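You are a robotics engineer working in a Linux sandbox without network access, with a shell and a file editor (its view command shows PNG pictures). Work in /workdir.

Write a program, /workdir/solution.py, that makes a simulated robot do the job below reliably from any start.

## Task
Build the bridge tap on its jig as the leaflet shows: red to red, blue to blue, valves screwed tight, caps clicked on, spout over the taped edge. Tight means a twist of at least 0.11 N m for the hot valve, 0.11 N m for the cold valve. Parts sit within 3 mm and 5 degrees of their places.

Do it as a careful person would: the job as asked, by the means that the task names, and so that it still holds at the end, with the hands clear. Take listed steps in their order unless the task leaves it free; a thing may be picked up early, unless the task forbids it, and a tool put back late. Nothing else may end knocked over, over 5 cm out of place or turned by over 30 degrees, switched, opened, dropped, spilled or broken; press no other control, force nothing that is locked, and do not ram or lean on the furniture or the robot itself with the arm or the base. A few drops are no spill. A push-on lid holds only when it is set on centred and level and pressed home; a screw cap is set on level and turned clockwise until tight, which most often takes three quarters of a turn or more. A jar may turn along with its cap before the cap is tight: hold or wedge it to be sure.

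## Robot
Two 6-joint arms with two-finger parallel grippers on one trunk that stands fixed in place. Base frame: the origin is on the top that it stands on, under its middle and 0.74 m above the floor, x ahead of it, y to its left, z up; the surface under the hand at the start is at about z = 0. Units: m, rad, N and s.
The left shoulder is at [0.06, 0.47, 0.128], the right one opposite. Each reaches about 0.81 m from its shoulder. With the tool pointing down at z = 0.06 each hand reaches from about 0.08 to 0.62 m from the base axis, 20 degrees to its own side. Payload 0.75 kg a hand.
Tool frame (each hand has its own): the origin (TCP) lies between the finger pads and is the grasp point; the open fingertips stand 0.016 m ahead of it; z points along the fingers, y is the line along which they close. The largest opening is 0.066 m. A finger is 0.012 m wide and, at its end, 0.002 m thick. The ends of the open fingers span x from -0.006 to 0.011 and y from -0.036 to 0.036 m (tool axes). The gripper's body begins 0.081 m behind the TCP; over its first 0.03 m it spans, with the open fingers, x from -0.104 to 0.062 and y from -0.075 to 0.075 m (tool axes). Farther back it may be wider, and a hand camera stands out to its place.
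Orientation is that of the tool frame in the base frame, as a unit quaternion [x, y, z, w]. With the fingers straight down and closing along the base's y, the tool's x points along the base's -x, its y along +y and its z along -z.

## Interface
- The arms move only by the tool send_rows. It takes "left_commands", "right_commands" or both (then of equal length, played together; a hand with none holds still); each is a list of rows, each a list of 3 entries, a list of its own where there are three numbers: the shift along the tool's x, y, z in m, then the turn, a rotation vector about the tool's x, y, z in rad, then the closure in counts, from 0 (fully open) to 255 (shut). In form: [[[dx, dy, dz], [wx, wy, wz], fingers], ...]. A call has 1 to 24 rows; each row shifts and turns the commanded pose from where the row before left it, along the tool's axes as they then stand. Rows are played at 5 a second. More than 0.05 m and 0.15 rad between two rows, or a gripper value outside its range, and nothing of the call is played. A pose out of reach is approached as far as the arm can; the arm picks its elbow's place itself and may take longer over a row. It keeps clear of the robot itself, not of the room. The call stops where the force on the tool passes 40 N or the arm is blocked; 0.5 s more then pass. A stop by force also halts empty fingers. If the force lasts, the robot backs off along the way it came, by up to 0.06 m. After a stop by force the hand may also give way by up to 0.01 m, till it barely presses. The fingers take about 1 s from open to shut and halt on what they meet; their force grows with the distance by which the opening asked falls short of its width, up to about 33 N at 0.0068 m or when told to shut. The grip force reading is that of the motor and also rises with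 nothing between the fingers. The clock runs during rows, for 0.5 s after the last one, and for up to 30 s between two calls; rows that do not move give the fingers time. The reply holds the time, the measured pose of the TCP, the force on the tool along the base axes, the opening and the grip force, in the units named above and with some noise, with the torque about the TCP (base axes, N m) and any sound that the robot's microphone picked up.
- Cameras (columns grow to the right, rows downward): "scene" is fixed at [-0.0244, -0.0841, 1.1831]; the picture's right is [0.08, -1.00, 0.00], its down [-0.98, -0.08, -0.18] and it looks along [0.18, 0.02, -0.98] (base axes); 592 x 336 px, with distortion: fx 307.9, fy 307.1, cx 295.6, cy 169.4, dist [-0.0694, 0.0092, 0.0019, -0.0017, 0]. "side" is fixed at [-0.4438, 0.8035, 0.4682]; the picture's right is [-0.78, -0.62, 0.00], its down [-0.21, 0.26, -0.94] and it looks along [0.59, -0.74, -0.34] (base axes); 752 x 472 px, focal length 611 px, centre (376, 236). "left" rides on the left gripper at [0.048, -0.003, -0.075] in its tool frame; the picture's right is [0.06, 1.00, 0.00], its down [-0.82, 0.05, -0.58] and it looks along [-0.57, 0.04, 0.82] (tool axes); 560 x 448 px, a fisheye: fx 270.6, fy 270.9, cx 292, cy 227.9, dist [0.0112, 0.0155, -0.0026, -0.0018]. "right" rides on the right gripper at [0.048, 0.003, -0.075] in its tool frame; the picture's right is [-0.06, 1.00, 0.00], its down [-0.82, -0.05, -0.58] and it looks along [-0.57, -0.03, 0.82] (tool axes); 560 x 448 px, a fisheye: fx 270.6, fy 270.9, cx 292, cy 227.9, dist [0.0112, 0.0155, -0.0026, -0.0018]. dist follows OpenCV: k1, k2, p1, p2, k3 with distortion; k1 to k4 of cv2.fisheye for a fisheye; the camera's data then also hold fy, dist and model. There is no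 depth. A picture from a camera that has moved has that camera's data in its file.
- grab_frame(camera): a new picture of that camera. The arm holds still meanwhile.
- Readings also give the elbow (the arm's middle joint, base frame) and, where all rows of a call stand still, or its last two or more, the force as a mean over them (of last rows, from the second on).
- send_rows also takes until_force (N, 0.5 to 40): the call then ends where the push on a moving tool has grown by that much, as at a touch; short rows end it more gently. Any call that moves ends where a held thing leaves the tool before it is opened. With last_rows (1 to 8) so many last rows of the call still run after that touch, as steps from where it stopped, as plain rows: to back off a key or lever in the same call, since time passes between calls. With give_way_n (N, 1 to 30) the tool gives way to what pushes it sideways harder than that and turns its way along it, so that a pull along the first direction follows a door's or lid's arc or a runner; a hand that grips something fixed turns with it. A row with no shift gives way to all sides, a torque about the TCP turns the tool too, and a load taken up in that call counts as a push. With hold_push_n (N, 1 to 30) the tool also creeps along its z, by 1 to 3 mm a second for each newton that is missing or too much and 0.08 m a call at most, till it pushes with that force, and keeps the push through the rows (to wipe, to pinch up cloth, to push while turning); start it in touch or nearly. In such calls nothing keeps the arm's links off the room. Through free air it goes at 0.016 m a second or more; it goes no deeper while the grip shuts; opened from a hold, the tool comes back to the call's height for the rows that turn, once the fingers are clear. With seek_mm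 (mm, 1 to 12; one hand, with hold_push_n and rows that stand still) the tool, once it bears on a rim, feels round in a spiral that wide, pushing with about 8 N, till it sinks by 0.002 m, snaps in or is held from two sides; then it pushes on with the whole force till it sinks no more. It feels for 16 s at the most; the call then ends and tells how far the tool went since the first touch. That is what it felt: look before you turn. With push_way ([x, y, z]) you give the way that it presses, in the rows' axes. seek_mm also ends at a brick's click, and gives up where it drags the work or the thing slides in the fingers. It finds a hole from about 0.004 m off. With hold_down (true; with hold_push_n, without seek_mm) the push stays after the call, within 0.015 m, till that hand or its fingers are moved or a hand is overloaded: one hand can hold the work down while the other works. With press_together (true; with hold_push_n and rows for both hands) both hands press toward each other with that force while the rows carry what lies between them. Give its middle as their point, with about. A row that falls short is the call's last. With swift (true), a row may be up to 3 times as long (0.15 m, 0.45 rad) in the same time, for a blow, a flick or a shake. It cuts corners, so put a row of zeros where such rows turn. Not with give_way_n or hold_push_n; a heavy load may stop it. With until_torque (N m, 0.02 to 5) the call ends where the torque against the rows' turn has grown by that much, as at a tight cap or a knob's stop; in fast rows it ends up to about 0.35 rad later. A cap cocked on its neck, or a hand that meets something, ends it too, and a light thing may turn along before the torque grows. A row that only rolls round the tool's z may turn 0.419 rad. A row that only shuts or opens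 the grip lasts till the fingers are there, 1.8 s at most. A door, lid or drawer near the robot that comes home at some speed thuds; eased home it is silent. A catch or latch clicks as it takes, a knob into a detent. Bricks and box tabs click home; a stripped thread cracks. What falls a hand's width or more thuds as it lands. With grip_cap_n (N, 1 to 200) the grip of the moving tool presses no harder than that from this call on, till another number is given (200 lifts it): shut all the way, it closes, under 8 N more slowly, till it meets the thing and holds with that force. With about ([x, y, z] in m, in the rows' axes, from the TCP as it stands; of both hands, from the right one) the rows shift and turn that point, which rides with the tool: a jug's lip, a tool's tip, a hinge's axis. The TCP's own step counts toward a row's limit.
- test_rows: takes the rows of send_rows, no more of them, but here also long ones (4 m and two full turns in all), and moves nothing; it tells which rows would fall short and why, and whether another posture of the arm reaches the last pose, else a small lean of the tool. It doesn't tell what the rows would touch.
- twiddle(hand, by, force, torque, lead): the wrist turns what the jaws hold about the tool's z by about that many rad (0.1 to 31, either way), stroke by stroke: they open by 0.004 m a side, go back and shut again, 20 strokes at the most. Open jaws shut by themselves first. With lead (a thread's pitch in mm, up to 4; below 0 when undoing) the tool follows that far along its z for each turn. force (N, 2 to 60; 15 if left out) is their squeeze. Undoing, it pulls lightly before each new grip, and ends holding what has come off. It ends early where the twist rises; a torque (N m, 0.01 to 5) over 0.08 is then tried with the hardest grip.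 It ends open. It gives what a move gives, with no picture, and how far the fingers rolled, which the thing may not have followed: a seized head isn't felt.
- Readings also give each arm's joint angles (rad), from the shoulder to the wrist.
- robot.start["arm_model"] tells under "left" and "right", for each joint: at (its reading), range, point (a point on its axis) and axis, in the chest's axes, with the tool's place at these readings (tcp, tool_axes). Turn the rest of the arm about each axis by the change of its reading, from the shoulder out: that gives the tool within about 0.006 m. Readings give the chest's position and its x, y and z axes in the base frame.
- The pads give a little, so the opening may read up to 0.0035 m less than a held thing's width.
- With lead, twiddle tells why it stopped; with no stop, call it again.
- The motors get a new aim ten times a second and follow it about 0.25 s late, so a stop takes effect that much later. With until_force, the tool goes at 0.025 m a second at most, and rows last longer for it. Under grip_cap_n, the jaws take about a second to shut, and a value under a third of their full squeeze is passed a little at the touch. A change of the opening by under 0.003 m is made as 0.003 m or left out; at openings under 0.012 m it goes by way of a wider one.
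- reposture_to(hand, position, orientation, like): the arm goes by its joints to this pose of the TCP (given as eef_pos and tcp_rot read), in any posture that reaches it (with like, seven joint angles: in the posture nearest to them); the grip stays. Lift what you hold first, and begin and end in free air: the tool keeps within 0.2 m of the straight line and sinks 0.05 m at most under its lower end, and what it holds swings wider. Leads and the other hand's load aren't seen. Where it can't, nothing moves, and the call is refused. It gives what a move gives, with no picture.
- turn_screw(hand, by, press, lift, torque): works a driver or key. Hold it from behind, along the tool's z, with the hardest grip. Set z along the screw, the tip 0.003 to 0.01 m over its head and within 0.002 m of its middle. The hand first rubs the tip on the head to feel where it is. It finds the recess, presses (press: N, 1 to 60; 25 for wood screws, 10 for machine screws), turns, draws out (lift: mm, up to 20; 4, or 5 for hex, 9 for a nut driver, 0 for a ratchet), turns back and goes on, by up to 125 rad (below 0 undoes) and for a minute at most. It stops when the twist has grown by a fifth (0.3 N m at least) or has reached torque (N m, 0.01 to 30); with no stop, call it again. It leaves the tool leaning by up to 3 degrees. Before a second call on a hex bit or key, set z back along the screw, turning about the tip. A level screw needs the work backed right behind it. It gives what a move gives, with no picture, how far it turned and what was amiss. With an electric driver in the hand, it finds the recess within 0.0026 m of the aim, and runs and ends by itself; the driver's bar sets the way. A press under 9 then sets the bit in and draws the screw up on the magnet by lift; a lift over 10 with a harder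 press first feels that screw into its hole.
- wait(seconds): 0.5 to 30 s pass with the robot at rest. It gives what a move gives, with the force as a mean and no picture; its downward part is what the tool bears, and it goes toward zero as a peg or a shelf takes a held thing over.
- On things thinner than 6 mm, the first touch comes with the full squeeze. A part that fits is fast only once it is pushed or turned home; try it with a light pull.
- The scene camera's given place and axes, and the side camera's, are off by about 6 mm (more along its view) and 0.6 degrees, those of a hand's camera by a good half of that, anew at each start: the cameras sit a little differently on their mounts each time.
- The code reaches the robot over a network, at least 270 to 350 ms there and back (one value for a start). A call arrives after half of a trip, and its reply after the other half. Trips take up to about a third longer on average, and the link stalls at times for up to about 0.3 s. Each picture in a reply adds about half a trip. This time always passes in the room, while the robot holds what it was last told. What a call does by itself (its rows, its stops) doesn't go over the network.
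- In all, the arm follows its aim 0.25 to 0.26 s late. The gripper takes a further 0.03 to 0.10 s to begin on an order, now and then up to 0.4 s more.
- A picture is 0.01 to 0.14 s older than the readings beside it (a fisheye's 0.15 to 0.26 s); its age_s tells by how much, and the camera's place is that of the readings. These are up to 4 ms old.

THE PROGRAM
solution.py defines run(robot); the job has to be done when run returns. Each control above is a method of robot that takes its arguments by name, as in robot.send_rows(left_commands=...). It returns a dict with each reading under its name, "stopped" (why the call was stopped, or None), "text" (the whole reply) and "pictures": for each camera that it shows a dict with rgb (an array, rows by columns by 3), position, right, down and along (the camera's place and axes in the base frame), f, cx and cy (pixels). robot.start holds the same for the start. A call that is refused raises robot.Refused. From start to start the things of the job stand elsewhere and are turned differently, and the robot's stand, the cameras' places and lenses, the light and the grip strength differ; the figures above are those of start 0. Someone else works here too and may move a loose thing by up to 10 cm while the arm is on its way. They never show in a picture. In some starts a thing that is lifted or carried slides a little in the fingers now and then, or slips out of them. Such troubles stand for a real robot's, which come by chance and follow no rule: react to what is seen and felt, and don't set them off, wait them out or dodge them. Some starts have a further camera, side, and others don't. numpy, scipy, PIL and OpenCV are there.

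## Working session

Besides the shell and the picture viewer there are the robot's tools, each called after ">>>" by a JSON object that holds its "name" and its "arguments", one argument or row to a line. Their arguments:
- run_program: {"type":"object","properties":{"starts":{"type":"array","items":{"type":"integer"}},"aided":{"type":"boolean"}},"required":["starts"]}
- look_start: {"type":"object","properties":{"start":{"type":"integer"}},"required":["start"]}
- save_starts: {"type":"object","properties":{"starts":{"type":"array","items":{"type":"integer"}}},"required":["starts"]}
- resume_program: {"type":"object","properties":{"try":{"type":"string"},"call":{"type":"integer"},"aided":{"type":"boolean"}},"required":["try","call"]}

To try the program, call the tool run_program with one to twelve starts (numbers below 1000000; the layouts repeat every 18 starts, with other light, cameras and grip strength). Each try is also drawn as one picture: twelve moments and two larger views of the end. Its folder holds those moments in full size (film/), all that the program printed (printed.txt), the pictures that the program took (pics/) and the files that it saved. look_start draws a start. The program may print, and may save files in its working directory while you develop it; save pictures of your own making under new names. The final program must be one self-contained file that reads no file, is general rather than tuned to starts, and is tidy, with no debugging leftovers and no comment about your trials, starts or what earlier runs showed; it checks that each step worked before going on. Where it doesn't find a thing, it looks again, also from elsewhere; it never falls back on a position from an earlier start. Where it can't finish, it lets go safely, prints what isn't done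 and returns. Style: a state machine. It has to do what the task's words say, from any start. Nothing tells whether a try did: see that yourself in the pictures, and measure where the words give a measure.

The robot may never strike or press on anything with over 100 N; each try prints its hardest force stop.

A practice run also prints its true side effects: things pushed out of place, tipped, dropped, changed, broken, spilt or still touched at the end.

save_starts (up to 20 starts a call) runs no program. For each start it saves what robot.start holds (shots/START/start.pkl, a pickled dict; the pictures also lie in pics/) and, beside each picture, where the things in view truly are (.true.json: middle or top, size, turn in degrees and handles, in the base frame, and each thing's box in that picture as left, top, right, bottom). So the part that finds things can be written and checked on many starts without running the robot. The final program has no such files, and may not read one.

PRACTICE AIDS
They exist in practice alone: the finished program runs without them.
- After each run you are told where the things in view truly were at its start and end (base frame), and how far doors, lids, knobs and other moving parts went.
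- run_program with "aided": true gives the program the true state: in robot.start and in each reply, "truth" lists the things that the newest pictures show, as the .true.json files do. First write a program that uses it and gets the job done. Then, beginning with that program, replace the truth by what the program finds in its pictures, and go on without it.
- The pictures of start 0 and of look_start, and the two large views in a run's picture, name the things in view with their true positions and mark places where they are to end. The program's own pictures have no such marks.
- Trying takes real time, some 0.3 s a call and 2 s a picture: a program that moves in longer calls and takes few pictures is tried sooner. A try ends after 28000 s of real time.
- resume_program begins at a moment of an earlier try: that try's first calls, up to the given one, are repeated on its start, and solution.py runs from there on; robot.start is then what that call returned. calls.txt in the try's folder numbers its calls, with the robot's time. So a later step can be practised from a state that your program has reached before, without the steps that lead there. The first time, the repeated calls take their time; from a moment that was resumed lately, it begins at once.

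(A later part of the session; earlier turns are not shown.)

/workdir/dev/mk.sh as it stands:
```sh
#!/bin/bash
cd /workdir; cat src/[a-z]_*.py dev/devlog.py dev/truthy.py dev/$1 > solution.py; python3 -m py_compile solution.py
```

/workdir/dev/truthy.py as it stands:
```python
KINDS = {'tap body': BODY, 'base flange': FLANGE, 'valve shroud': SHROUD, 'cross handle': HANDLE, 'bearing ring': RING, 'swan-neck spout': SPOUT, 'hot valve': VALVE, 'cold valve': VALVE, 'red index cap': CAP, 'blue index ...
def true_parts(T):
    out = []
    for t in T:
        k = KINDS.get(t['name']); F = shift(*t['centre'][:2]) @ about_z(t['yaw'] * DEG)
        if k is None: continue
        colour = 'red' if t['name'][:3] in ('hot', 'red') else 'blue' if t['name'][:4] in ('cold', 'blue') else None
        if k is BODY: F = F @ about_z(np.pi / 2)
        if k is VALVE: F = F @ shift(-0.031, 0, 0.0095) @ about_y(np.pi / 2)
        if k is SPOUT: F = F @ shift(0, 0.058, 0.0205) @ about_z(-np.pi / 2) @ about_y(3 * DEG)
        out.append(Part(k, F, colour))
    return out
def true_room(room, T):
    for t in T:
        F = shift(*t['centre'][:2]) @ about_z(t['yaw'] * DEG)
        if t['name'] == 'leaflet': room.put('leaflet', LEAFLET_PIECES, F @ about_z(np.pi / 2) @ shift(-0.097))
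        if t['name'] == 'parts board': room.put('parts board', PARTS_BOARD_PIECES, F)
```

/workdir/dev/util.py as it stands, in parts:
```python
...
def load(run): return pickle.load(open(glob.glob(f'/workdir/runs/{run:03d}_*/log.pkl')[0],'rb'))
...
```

```bash
cd /workdir && grep -n "spout" runs/015_start66/trace.txt | head -3; awk '/plan:spout/{f=1} f' runs/015_start66/trace.txt | cut -c1-170 | grep -v "sur=[3-9]\.\|sur=2\.[2-9]" | head -120
```

```text
2:  #3 SEEN spout None [ 495.  -375.4  116.6] lean 3 merit 1.00 kept sure true 19 mm swan-neck spout tilt 3
483:[462 t=984] plan:spout
485:[462 t=984] approach:spout
[462 t=984] plan:spout
  right tilt 45 price 2.0 final True w 21+15
[462 t=984] approach:spout
  #468 fit spout 0.76 n=155 sur=1.1 d=[-3.6  3.8 -2.1] r=[-0.7 -0.2  3.5]
[468 t=1002] grasp:spout
  settle 1x [-1.1 -0.3 -4.9] [-0.3  0.6  1.5] [ 0.1 -0.4 -0.2]
  settle 3x [-1.   1.1  0.5] [-0.  -0.  -0.2] [-0.6 -0.1  0.1]
  width 20.2 F [ 0.5 -0.4 -3.5]
[477 t=1022] align:spout
  #478 fit spout 0.53 n=132 sur=0.7 d=[-0.7  0.2  0.1] r=[ 1.5  0.1 -0.4]
  #478 fit spout 0.56 n=128 sur=2.0 d=[-0.6  1.2  4.6] r=[ 0.1  1.1 -0.6]
  #478 fit spout 0.43 n=132 sur=2.1 d=[-0.3  1.7  4.9] r=[ 2.2 -0.2 -0.3]
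  #478 fit assembly 0.63 n=507 sur=1.2 d=[-0.1  0.4  0.1] r=[-0.1 -0.1 -0.1]
  settle 6x [ 0.2 -1.8 -0.5] [-1.4  0.1 -0.4] [-0.2  0.4  0.9]
[485 t=1034] enter:spout
  settle 1x [-1.4  0.1 10.6] [ 0.2 -0.1  2.3] [-1.1  0.8  0.4]
  #487 fit spout 0.59 n=132 sur=0.2 d=[0.3 0.1 0.1] r=[ 0.1 -0.2  0.1]
  entered insert depth 4.6 lean 1.2
[487 t=1036] insert:spout
  #490 {'hold_push_n': 5} [] F=[-1.3, -1.5, 7.7] w=0.0202 z=0.1951
  #491 fit spout 0.63 n=114 sur=1.0 d=[-0.6 -1.1 -0.8] r=[-2.6  1.4 -0.3]
  settle 1x [1.  0.7 0. ] [ 0.4  0.5 -0. ] [-1.8  1.1 -0.3]
  foot-seat [-0.4 -0.5 -2.6] lean 2.1
[496 t=1053] check:spout
  #497 fit assembly 0.52 n=897 sur=0.8 d=[ 0.3  0.3 -0.3] r=[-0.1 -0.  -0. ]
  #497 fit spout 0.66 n=238 sur=1.3 d=[-0.1  0.1 -4.1] r=[-0.  -1.2 -4.7]
  #497 fit spout 0.34 n=257 sur=1.5 d=[ 0.1  0.1 -4.7] r=[-0.9 -1.2 -4.3]
  #497 fit spout 0.34 n=258 sur=1.5 d=[-0.   0.2 -4. ] r=[-1.6 -1.  -5. ]
  #497 fit spout 0.33 n=258 sur=1.5 d=[-0.1  0.  -4.7] r=[ 0.2 -1.9 -0.1]
  CHECK seen [ 0.1 -0.1 -4.1  0.   1.2 -4.7] revisit TRUTH swan-neck spout [284.   4. 235.] [0.137, 0.333] yaw -94.0 tilt 2
[498 t=1057] check:spout
  #499 fit assembly 0.51 n=915 sur=1.1 d=[ 1.   0.4 -0.1] r=[-0.1 -0.1 -0. ]
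  #499 fit spout 0.62 n=238 sur=1.2 d=[-0.1  0.  -3.5] r=[ 0.3 -1.3 -4.8]
  #499 fit spout 0.34 n=257 sur=1.3 d=[0.2 0.  3.1] r=[-1.4 -1.3 -3.6]
  #499 fit spout 0.34 n=257 sur=1.2 d=[ 0.2  0.  -2.9] r=[-0.8 -1.4 -3.8]
  #499 fit spout 0.31 n=258 sur=1.4 d=[ 0.   0.  -3.5] r=[-0.6 -1.5 -6.7]
  #499 fit spout 0.29 n=256 sur=1.7 d=[-0.2  0.1 -4.2] r=[-0.7 -1.4 10.9]
  TROUBLE the part does not sit right
  CHECK seen [ 0.1 -0.  -3.5 -0.3  1.3 -4.8] plan TRUTH swan-neck spout [284.   4. 235.] [0.137, 0.333] yaw -94.0 tilt 2
[499 t=1057] plan:spout
  left tilt 55 price 1.6 final True w 21+15
[499 t=1057] approach:spout
[504 t=1073] grasp:spout
  settle 0x [ 0.   0.2 -2.3] [ 0.   0.2 -2.3] [ 0.   0.4 -0. ]
  settle 1x [-0.3 -0.2  2.9] [-0.  -0.3 -0.5] [ 0.7 -0.5  0.3]
  width 20.3 F [-5.4  4.6 -3.7]
[510 t=1084] align:spout
  #511 fit spout 0.72 n=132 sur=1.1 d=[-0.3 -0.8  2.4] r=[-1.   0.7  0.2]
  #511 fit assembly 0.72 n=398 sur=1.2 d=[0.1 0.8 0.3] r=[-0.1 -0.1 -0. ]
  settle 1x [ 0.5 -0.8  0. ] [ 0.2 -0.3 -0.6] [0.7 0.7 0.6]
[513 t=1089] enter:spout
  settle 1x [ 0.2 -0.3 10.4] [-1.   0.6  3.6] [ 0.4  0.3 -1.3]
  settle 1x [-1.   0.6  2.6] [-0.5 -0.4  1.7] [-0.3 -0.4 -2.1]
  #516 fit spout 0.75 n=132 sur=0.1 d=[0.  0.  0.1] r=[-0.2  0.2 -0. ]
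  entered insert depth 4.2 lean 0.7
[516 t=1092] insert:spout
  #520 {'hold_push_n': 5} [] F=[3.1, -1.8, 5.7] w=0.0203 z=0.2028
  #521 fit spout 0.76 n=118 sur=0.5 d=[ 0.   0.  -1.1] r=[-0.   0.   0.3]
  #521 fit spout 0.75 n=118 sur=1.9 d=[-0.  -0.   4.8] r=[-0.   0.   0.3]
  settle 2x [-0.5 -0.6  0. ] [-0.4 -0.6  0. ] [-0.5  0.1  0.3]
  foot-seat [ 0.4  0.6 -1.4] lean 0.6
[528 t=1118] check:spout
  #529 fit assembly 0.62 n=1096 sur=1.1 d=[-0.8  0.9 -0.4] r=[-0.  0. -0.]
  #529 fit spout 0.67 n=238 sur=1.4 d=[-0.1 -0.3 -4.8] r=[ 0.7 -0.8 -3.6]
  #529 fit spout 0.40 n=254 sur=1.3 d=[-0.2 -0.2 -3.5] r=[ 1.1 -0.8 -4.5]
  #529 fit spout 0.34 n=254 sur=1.3 d=[-0.2 -0.1 -0.5] r=[ 0.7 -1.7 -7.6]
  #529 fit spout 0.31 n=254 sur=1.4 d=[-0.2 -0.4 -3. ] r=[ 1.6 -0.3 -5.1]
  CHECK seen [ 0.1  0.3 -4.8 -0.7  0.8 -3.6] revisit TRUTH swan-neck spout [284.   4. 235.] [0.137, 0.333] yaw -94.0 tilt 2
[530 t=1122] check:spout
  #531 fit assembly 0.58 n=1108 sur=0.8 d=[ 0.4  0.8 -0.3] r=[ 0.  -0.1 -0. ]
  #531 fit spout 0.68 n=238 sur=1.3 d=[-0.1 -0.2 -4.3] r=[ 0.6 -1.  -3.5]
  #531 fit spout 0.39 n=254 sur=1.7 d=[-0.1 -0.3 -1.7] r=[ 3.   0.8 -1.5]
  #531 fit spout 0.38 n=254 sur=1.4 d=[-0.2 -0.4 -3.3] r=[ 1.7 -0.3 -4.1]
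  #531 fit spout 0.34 n=254 sur=1.3 d=[-0.5 -0.3 -2.1] r=[ 0.5 -1.3 -6.7]
  TROUBLE the part does not sit right
  CHECK seen [ 0.1  0.2 -4.3 -0.6  1.  -3.5] plan TRUTH swan-neck spout [284.   4. 235.] [0.137, 0.333] yaw -94.0 tilt 2
[531 t=1122] plan:spout
  left tilt 55 price 1.6 final True w 21+15
[531 t=1122] approach:spout
  #535 fit spout 0.73 n=163 sur=1.5 d=[-0.1  0.2 -0.8] r=[-0.1 -2.   1. ]
[535 t=1133] grasp:spout
  settle 2x [-0.4 -0.1  3.8] [-0.1  0.5 -1.2] [ 0.6 -0.4 -0.1]
  settle 5x [ 0.1  0.7 -1.6] [ 0.3 -0.3 -0.4] [-0.6  0.4  0.2]
  width 20.2 F [-6.2  5.2 -5.2]
[547 t=1153] align:spout
  #548 fit spout 0.73 n=133 sur=0.5 d=[-0.1 -0.2  1. ] r=[0.  0.2 0.3]
  #548 fit assembly 0.75 n=395 sur=1.0 d=[0.1 0.3 0.4] r=[-0.1 -0.1 -0. ]
  settle 3x [0.2 0.3 4.2] [ 0.2 -0.3  1.2] [-0.1 -0.1 -0.4]
[552 t=1160] enter:spout
  settle 1x [ 0.2 -0.3 12.2] [-0.4 -0.2 -2. ] [ 0.3  0.5 -1.5]
  #554 fit spout 0.72 n=134 sur=0.1 d=[-0. -0.  0.] r=[-0.2  0.2 -0. ]
  entered insert depth 9.0 lean 0.7
[554 t=1162] insert:spout
  #557 {'hold_push_n': 5} [] F=[1.1, 0.4, 5.1] w=0.0202 z=0.204
  #558 fit spout 0.76 n=121 sur=0.5 d=[ 0.7  0.9 -1. ] r=[ 0.9 -0.7  0.1]
  #558 fit spout 0.75 n=121 sur=2.0 d=[0.6 0.9 4.8] r=[ 0.9 -0.6  0.1]
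  settle 0x [-0.1 -0.3  0. ] [-0.1 -0.3 -0. ] [ 0.  -0.2  0.4]
  foot-seat [ 0.1  0.3 -1.5] lean 0.2
[562 t=1178] check:spout
  #563 fit assembly 0.71 n=458 sur=1.2 d=[-0.8  1.1 -0.3] r=[ 0.   0.  -0.1]
  #563 fit spout 0.68 n=236 sur=1.2 d=[ 0.  -0.  -3.4] r=[ 0.  -1.6  0.1]
  #563 fit spout 0.38 n=254 sur=1.4 d=[ 0.  -0.  -3.3] r=[ 1.3 -1.8 -0.3]
  #563 fit spout 0.37 n=255 sur=1.2 d=[-0.2  0.  -0.7] r=[-0.8 -2.   2.4]
  #563 fit spout 0.37 n=254 sur=2.1 d=[-0.2  0.  -6.4] r=[-1.6 -2.   2.9]
  CHECK seen [-0.   0.  -3.4 -0.   1.6  0.1] choose TRUTH swan-neck spout [283.   1. 235.] [0.136, 0.333] yaw -91.0 tilt 2
```

```bash
cd /workdir && grep -B22 -A12 "do not find the valve" runs/015_start68/trace.txt | cut -c1-190; echo ------; grep -B14 -A10 "no hand can bring" runs/015_start61/trace.txt | cut -c1-190
```

```text
  #254 fit valve 0.77 n=127 sur=0.2 d=[-0.1 -0.   0.2] r=[-0.  -0.  -0.3]
  #254 fit valve 0.76 n=127 sur=2.4 d=[-0.1  0.   5.9] r=[-0.1  0.2 -0.3]
  #254 fit valve 0.74 n=127 sur=4.6 d=[-0.   0.1 11.5] r=[-0.1  0.6 -0.3]
  entered insert depth 4.8 lean 0.8
[254 t=597] insert:valve (blue)
  #256 {'hold_push_n': 5} [] F=[0.2, 2.8, 4.0] w=0.0208 z=0.1547
  #257 fit valve 0.75 n=119 sur=1.0 d=[-0.7 -0.4 -0.1] r=[-0.7 -0.1  1.6]
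  #257 fit valve 0.74 n=119 sur=2.5 d=[-0.7 -0.4  5.7] r=[-0.7  0.2  1.6]
  #257 fit valve 0.49 n=122 sur=3.5 d=[5.3 0.1 7.8] r=[-0.3 -4.3 -0.3]
  foot-seat [ 0.1 -0.4  6.2] lean 1.1
[259 t=606] check:valve (blue)
  #260 fit assembly 0.74 n=650 sur=1.1 d=[0.3 1.  0.3] r=[ 0.1  0.  -0.1]
  #260 fit valve 0.73 n=132 sur=1.4 d=[0.1 0.  5.5] r=[ 0.2 -0.5  3. ]
  #260 fit valve 0.74 n=132 sur=0.6 d=[ 0.   0.  -1.2] r=[ 0.3 -0.9  3. ]
  #260 fit valve 0.34 n=141 sur=0.6 d=[-0.1 -0.1 -1.6] r=[ 0.2 -0.5  3.2]
  CHECK seen [ 0.1  0.1  5.5  0.2 -0.5  3. ] screw TRUTH cold valve [340.  10. 162.] [0.131, 0.193] yaw -175.0 tilt 0
[260 t=606] screw:valve (blue)
  #266 fit assembly 0.67 n=489 sur=0.9 d=[-0.2 -0.3  0.1] r=[-0.1  0.1 -0.1]
  settle 2x [-0.2 -1.2 -3.6] [ 0.5  0.  -0.8] [ 0.8  0.4 -0. ]
  settle 0x [-0.2 -0.4  1. ] [-0.2 -0.4  1. ] [ 0.6  0.4 -0. ]
  settle 0x [ 0.4  0.3 -1.1] [ 0.4  0.3 -1.1] [ 0.8  0.6 -0. ]
  settle 4x [ 1.1 -0.5 -1.7] [ 0.6 -0.5 -3.3] [0.8 0.5 0.1]
  TROUBLE the fingers do not find the valve's flats
[292 t=684] check:valve (blue)
  #293 fit assembly 0.69 n=819 sur=1.0 d=[ 0.1 -0.5 -0. ] r=[-0.1 -0.1  0.1]
  #293 fit valve 0.69 n=130 sur=0.8 d=[ 0.1 -0.1  0.4] r=[-0.   1.3 -3.8]
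  #293 fit valve 0.69 n=130 sur=1.6 d=[-0.1 -0.1 -6. ] r=[ 0.   0.7 -3.9]
  #293 fit valve 0.28 n=152 sur=0.8 d=[-0.  -0.1 -0.3] r=[-0.1 -0.1  7.4]
  CHECK seen [ 0.1 -0.1  0.4  0.1  1.3 -3.8] screw TRUTH cold valve [340.  10. 157.] [0.126, 0.188] yaw 1.0 tilt 0
[293 t=684] screw:valve (blue)
  #296 fit assembly 0.67 n=497 sur=0.7 d=[-0.3 -0.2  0.3] r=[-0.   0.1 -0. ]
  settle 2x [ 0.1 -0.   8.6] [0. 0. 0.] [0.2 0.1 0.4]
  #302 {'until_torque': 0.08} ['stopped in row 10 (left hand): the torque grew by the amount asked'] F=[-2.1, 1.7, 0.3] w=0.0187 z=0.1582
  TIGHTEN True [0.09, 0.22, 0.22, 0.28, 0.3] 0.0184
[311 t=716] check:valve (blue)
------
  #362 fit valve shroud 0.75 n=42 sur=0.7 d=[-0.8 -1.8 -0.4] r=[-0.8  0.4  0. ]
  foot-seat [ -0.4  -1.3 -11.7] lean 0.5
[364 t=771] check:valve shroud (blue)
  #365 fit assembly 0.67 n=528 sur=0.7 d=[-0.1 -0.2 -0. ] r=[-0.1 -0.1 -0. ]
  #365 fit valve shroud 0.59 n=63 sur=0.2 d=[ 0.1 -0.   0.1] r=[0.1 0.1 0. ]
  #365 fit valve shroud 0.60 n=63 sur=1.5 d=[ 0.1 -0.3 -5.7] r=[ 0.3 -0.3  0. ]
  #365 fit valve shroud 0.54 n=63 sur=2.9 d=[ -0.2  -0.5 -11.2] r=[ 0.6 -0.3  0. ]
  #365 fit valve shroud 0.34 n=57 sur=0.9 d=[0.4 0.4 0.9] r=[-0.2  0.6 -0. ]
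  #365 fit valve shroud 0.26 n=65 sur=1.0 d=[ 0.4 -0.2 -2.1] r=[-0.7  0.7  0. ]
  #365 fit valve shroud 0.24 n=66 sur=1.3 d=[ 0.6 -0.2  1.8] r=[ 0.2  1.7 -0. ]
  #365 fit valve shroud 0.25 n=66 sur=1.4 d=[ 0.4 -0.4 -4.1] r=[ 0.4  1.  -0. ]
  #365 fit valve shroud 0.17 n=65 sur=2.0 d=[ 0.8 -0.3  2.6] r=[ 2.7  1.1 -0. ]
  CHECK seen [ 0.2 -0.   0.1  0.   0.1  0. ] choose TRUTH valve shroud [ 290. -140.  153.] [0.141, 0.164] yaw -160.0 tilt 0
[365 t=771] plan:cross handle (red)
  TROUBLE no hand can bring the cross handle to its place
[366 t=774] examine:cross handle (red)
  #370 view at [ 446.  -192.7  171.6] 9 spots 6 kinds 2.3 s
  #370 fit cross handle 0.46 n=201 sur=2.2 d=[11.2 20.   0.1] r=[ 0.   0.  -9.1]
  #370 SEEN cross handle None [ 389.3 -117.2    8. ] lean 0 merit 0.80 ignored  true 3 mm cross handle tilt 0
  #370 SEEN cross handle None [ 389.4 -117.2    8. ] lean 0 merit 0.81 kept sure true 3 mm cross handle tilt 0
[370 t=783] plan:cross handle (red)
  right tilt 20 price 2.5 final True w 21+15
[370 t=783] approach:cross handle (red)
  #373 fit cross handle 0.49 n=195 sur=0.3 d=[-0.4 -0.5 -0. ] r=[0.  0.  1.6]
[373 t=789] grasp:cross handle (red)
```

```bash
cd /workdir && grep -h "CHECK.*\(bearing\|spout\)" runs/015_*/trace.txt | cut -c1-150; cat start0/pics/000_scene.json | head -c 600; ls start0/pics shots/0/pics; python3 - <<'E'
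import json,glob
j=json.load(open(glob.glob('/workdir/shots/0/pics/*scene*.true.json')[0]))
print(type(j), j.keys() if isinstance(j,dict) else '')
for t in (j if isinstance(j,list) else j['things']):
    if any(k in t['name'] for k in ('spout','ring','jig')): print(t)
E
```

```text
  CHECK seen [-0.2  0.4  0.1 -0.4 -0.3  0. ] choose TRUTH bearing ring [290.  49. 136.] [0.131, 0.14] yaw 28.0 tilt 0
  CHECK seen [-0.  -0.1 -4.   0.1  1.6  0.4] choose TRUTH swan-neck spout [233.  49. 235.] [0.136, 0.333] yaw -89.0 tilt 2
  CHECK seen [ 0.2  0.1  0.5  0.1 -0.1 -0. ] choose TRUTH bearing ring [240. -50. 136.] [0.131, 0.14] yaw 166.0 tilt 0
  CHECK seen [-0.4 -0.2 -3.   0.1  1.7  1.2] choose TRUTH swan-neck spout [183. -52. 235.] [0.136, 0.333] yaw -88.0 tilt 2
  CHECK seen [ 0.   0.1  0.6  0.  -0.1 -0. ] choose TRUTH bearing ring [340.   1. 136.] [0.131, 0.14] yaw 75.0 tilt 0
  CHECK seen [-0.2  0.  -2.7 -0.2  1.8 -0.6] choose TRUTH swan-neck spout [283.   0. 235.] [0.136, 0.333] yaw -90.0 tilt 2
  CHECK seen [ 0.  -0.1  1.1 -0.8 -0.1 -0. ] choose TRUTH bearing ring [290.  99. 136.] [0.131, 0.14] yaw -7.0 tilt 0
  CHECK seen [-0.1  0.  -2.6 -0.5  1.4  0.2] choose TRUTH swan-neck spout [233.  99. 235.] [0.136, 0.333] yaw -89.0 tilt 2
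  CHECK seen [-0.1  0.3  0.3 -0.4 -0.4  0. ] choose TRUTH bearing ring [340.   1. 136.] [0.131, 0.14] yaw -53.0 tilt 0
  CHECK seen [-0.1  0.  -2.9 -0.4  1.4  1.5] choose TRUTH swan-neck spout [283.  -2. 235.] [0.137, 0.333] yaw -88.0 tilt 2
  CHECK seen [ 0.  -0.  -0.1  0.1 -0.3 -0. ] choose TRUTH bearing ring [290. -50. 136.] [0.131, 0.14] yaw -45.0 tilt 0
  CHECK seen [-0.4 -0.1 -3.5  0.   1.8  0.2] choose TRUTH swan-neck spout [233. -51. 235.] [0.136, 0.333] yaw -89.0 tilt 2
  CHECK seen [ 0.2 -0.2  0.3 -0.2  0.2 -0. ] choose TRUTH bearing ring [341.  -1. 136.] [0.131, 0.14] yaw -97.0 tilt 0
  CHECK seen [ 0.1 -0.1 -3.7  0.1  1.6 -0.1] choose TRUTH swan-neck spout [283.  -1. 235.] [0.136, 0.333] yaw -89.0 tilt 2
  CHECK seen [-0.2  0.2 -0.1 -0.4  0.1  0. ] choose TRUTH bearing ring [340.   1. 136.] [0.131, 0.14] yaw 133.0 tilt 0
  CHECK seen [ 0.1 -0.1 -4.1  0.   1.2 -4.7] revisit TRUTH swan-neck spout [284.   4. 235.] [0.137, 0.333] yaw -94.0 tilt 2
  CHECK seen [ 0.1 -0.  -3.5 -0.3  1.3 -4.8] plan TRUTH swan-neck spout [284.   4. 235.] [0.137, 0.333] yaw -94.0 tilt 2
  CHECK seen [ 0.1  0.3 -4.8 -0.7  0.8 -3.6] revisit TRUTH swan-neck spout [284.   4. 235.] [0.137, 0.333] yaw -94.0 tilt 2
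  CHECK seen [ 0.1  0.2 -4.3 -0.6  1.  -3.5] plan TRUTH swan-neck spout [284.   4. 235.] [0.137, 0.333] yaw -94.0 tilt 2
  CHECK seen [-0.   0.  -3.4 -0.   1.6  0.1] choose TRUTH swan-neck spout [283.   1. 235.] [0.136, 0.333] yaw -91.0 tilt 2
  CHECK seen [-0.1  0.   0.2 -0.   0.1  0. ] choose TRUTH bearing ring [340.   0. 136.] [0.131, 0.14] yaw 138.0 tilt 0
  CHECK seen [-0.  -0.1 -4.2  0.4  1.4  0.3] choose TRUTH swan-neck spout [283.  -1. 235.] [0.136, 0.333] yaw -89.0 tilt 2
  CHECK seen [ 0.2  0.1  0.5 -0.1  0.1 -0. ] choose TRUTH bearing ring [340.  -1. 136.] [0.131, 0.14] yaw -84.0 tilt 0
  CHECK seen [-0.3 -0.1 -3.2 -0.1  1.8 -0.2] choose TRUTH swan-neck spout [283.  -1. 235.] [0.136, 0.333] yaw -90.0 tilt 2
{"position": [-0.0244, -0.0841, 1.1831], "right": [0.084, -0.9965, 0.0], "down": [-0.9801, -0.0826, -0.1803], "along": [0.1796, 0.0151, -0.9836], "f": 307.9, "cx": 295.6, "cy": 169.4, "fy": 307.1, "dist": [-0.0694, 0.0092, 0.0019, -0.0017, 0], "model": "radial", "age_s": 0.042}shots/0/pics:
000_left.json
000_left.png
000_left.true.json
000_right.json
000_right.png
000_right.true.json
000_scene.json
000_scene.png
000_scene.true.json
000_side.json
000_side.png
000_side.true.json

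start0/pics:
000_left.json
000_left.png
000_right.json
000_right.png
000_scene.json
000_scene.png
000_side.json
000_side.png
<class 'dict'> dict_keys(['time_s', 'things'])
{'name': 'bearing ring', 'centre': [0.082, 0.352, 0.005], 'size': [0.031, 0.031, 0.009], 'yaw': -122.0, 'tilt': 0, 'foot_top_z': [0.0, 0.009], 'box': [181, 180, 190, 188]}
{'name': 'swan-neck spout', 'centre': [0.23, -0.311, 0.116], 'size': [0.029, 0.137, 0.193], 'yaw': -97.0, 'tilt': 3, 'foot_top_z': [0.017, 0.216], 'box': [359, 136, 375, 173]}
```

View /workdir/runs/015_start66/film.png

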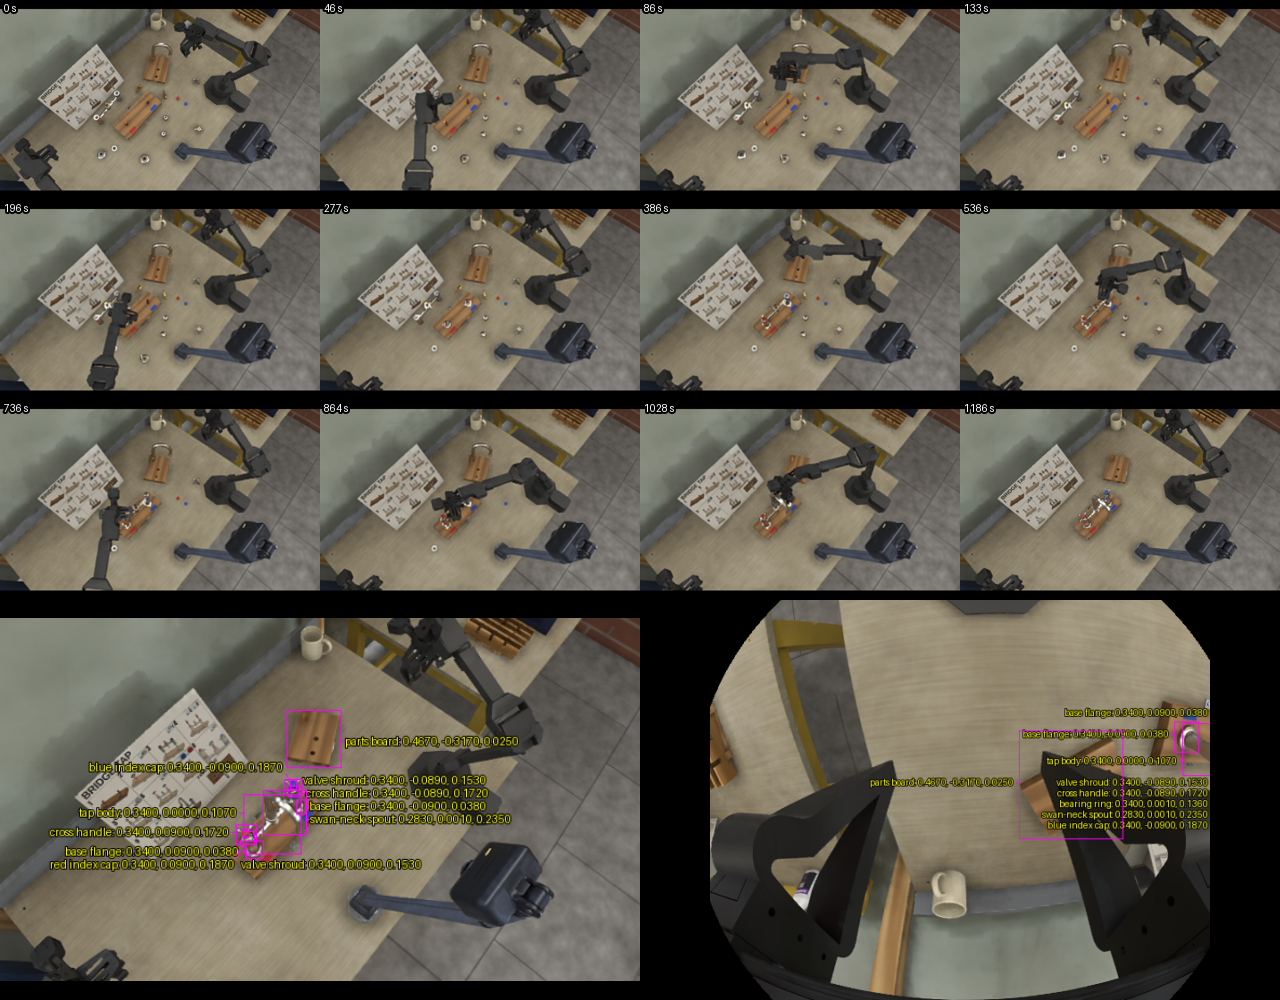

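```bash
cd /workdir && dev/mk.sh aided.py && cd dev && timeout 500 python3 fake.py 3 2>&1 | tail -5; cp -r /workdir/src /workdir/src_022
```

```text
valve (red): the part is not to be seen
valve (red): the part is not to be seen
valve (red): the part is not to be seen
Not done: valve (red), valve (blue), valve shroud (red), valve shroud (blue), cross handle (red), cross handle (blue), index cap (red), index cap (blue), bearing ring, spout
cpu 39
```

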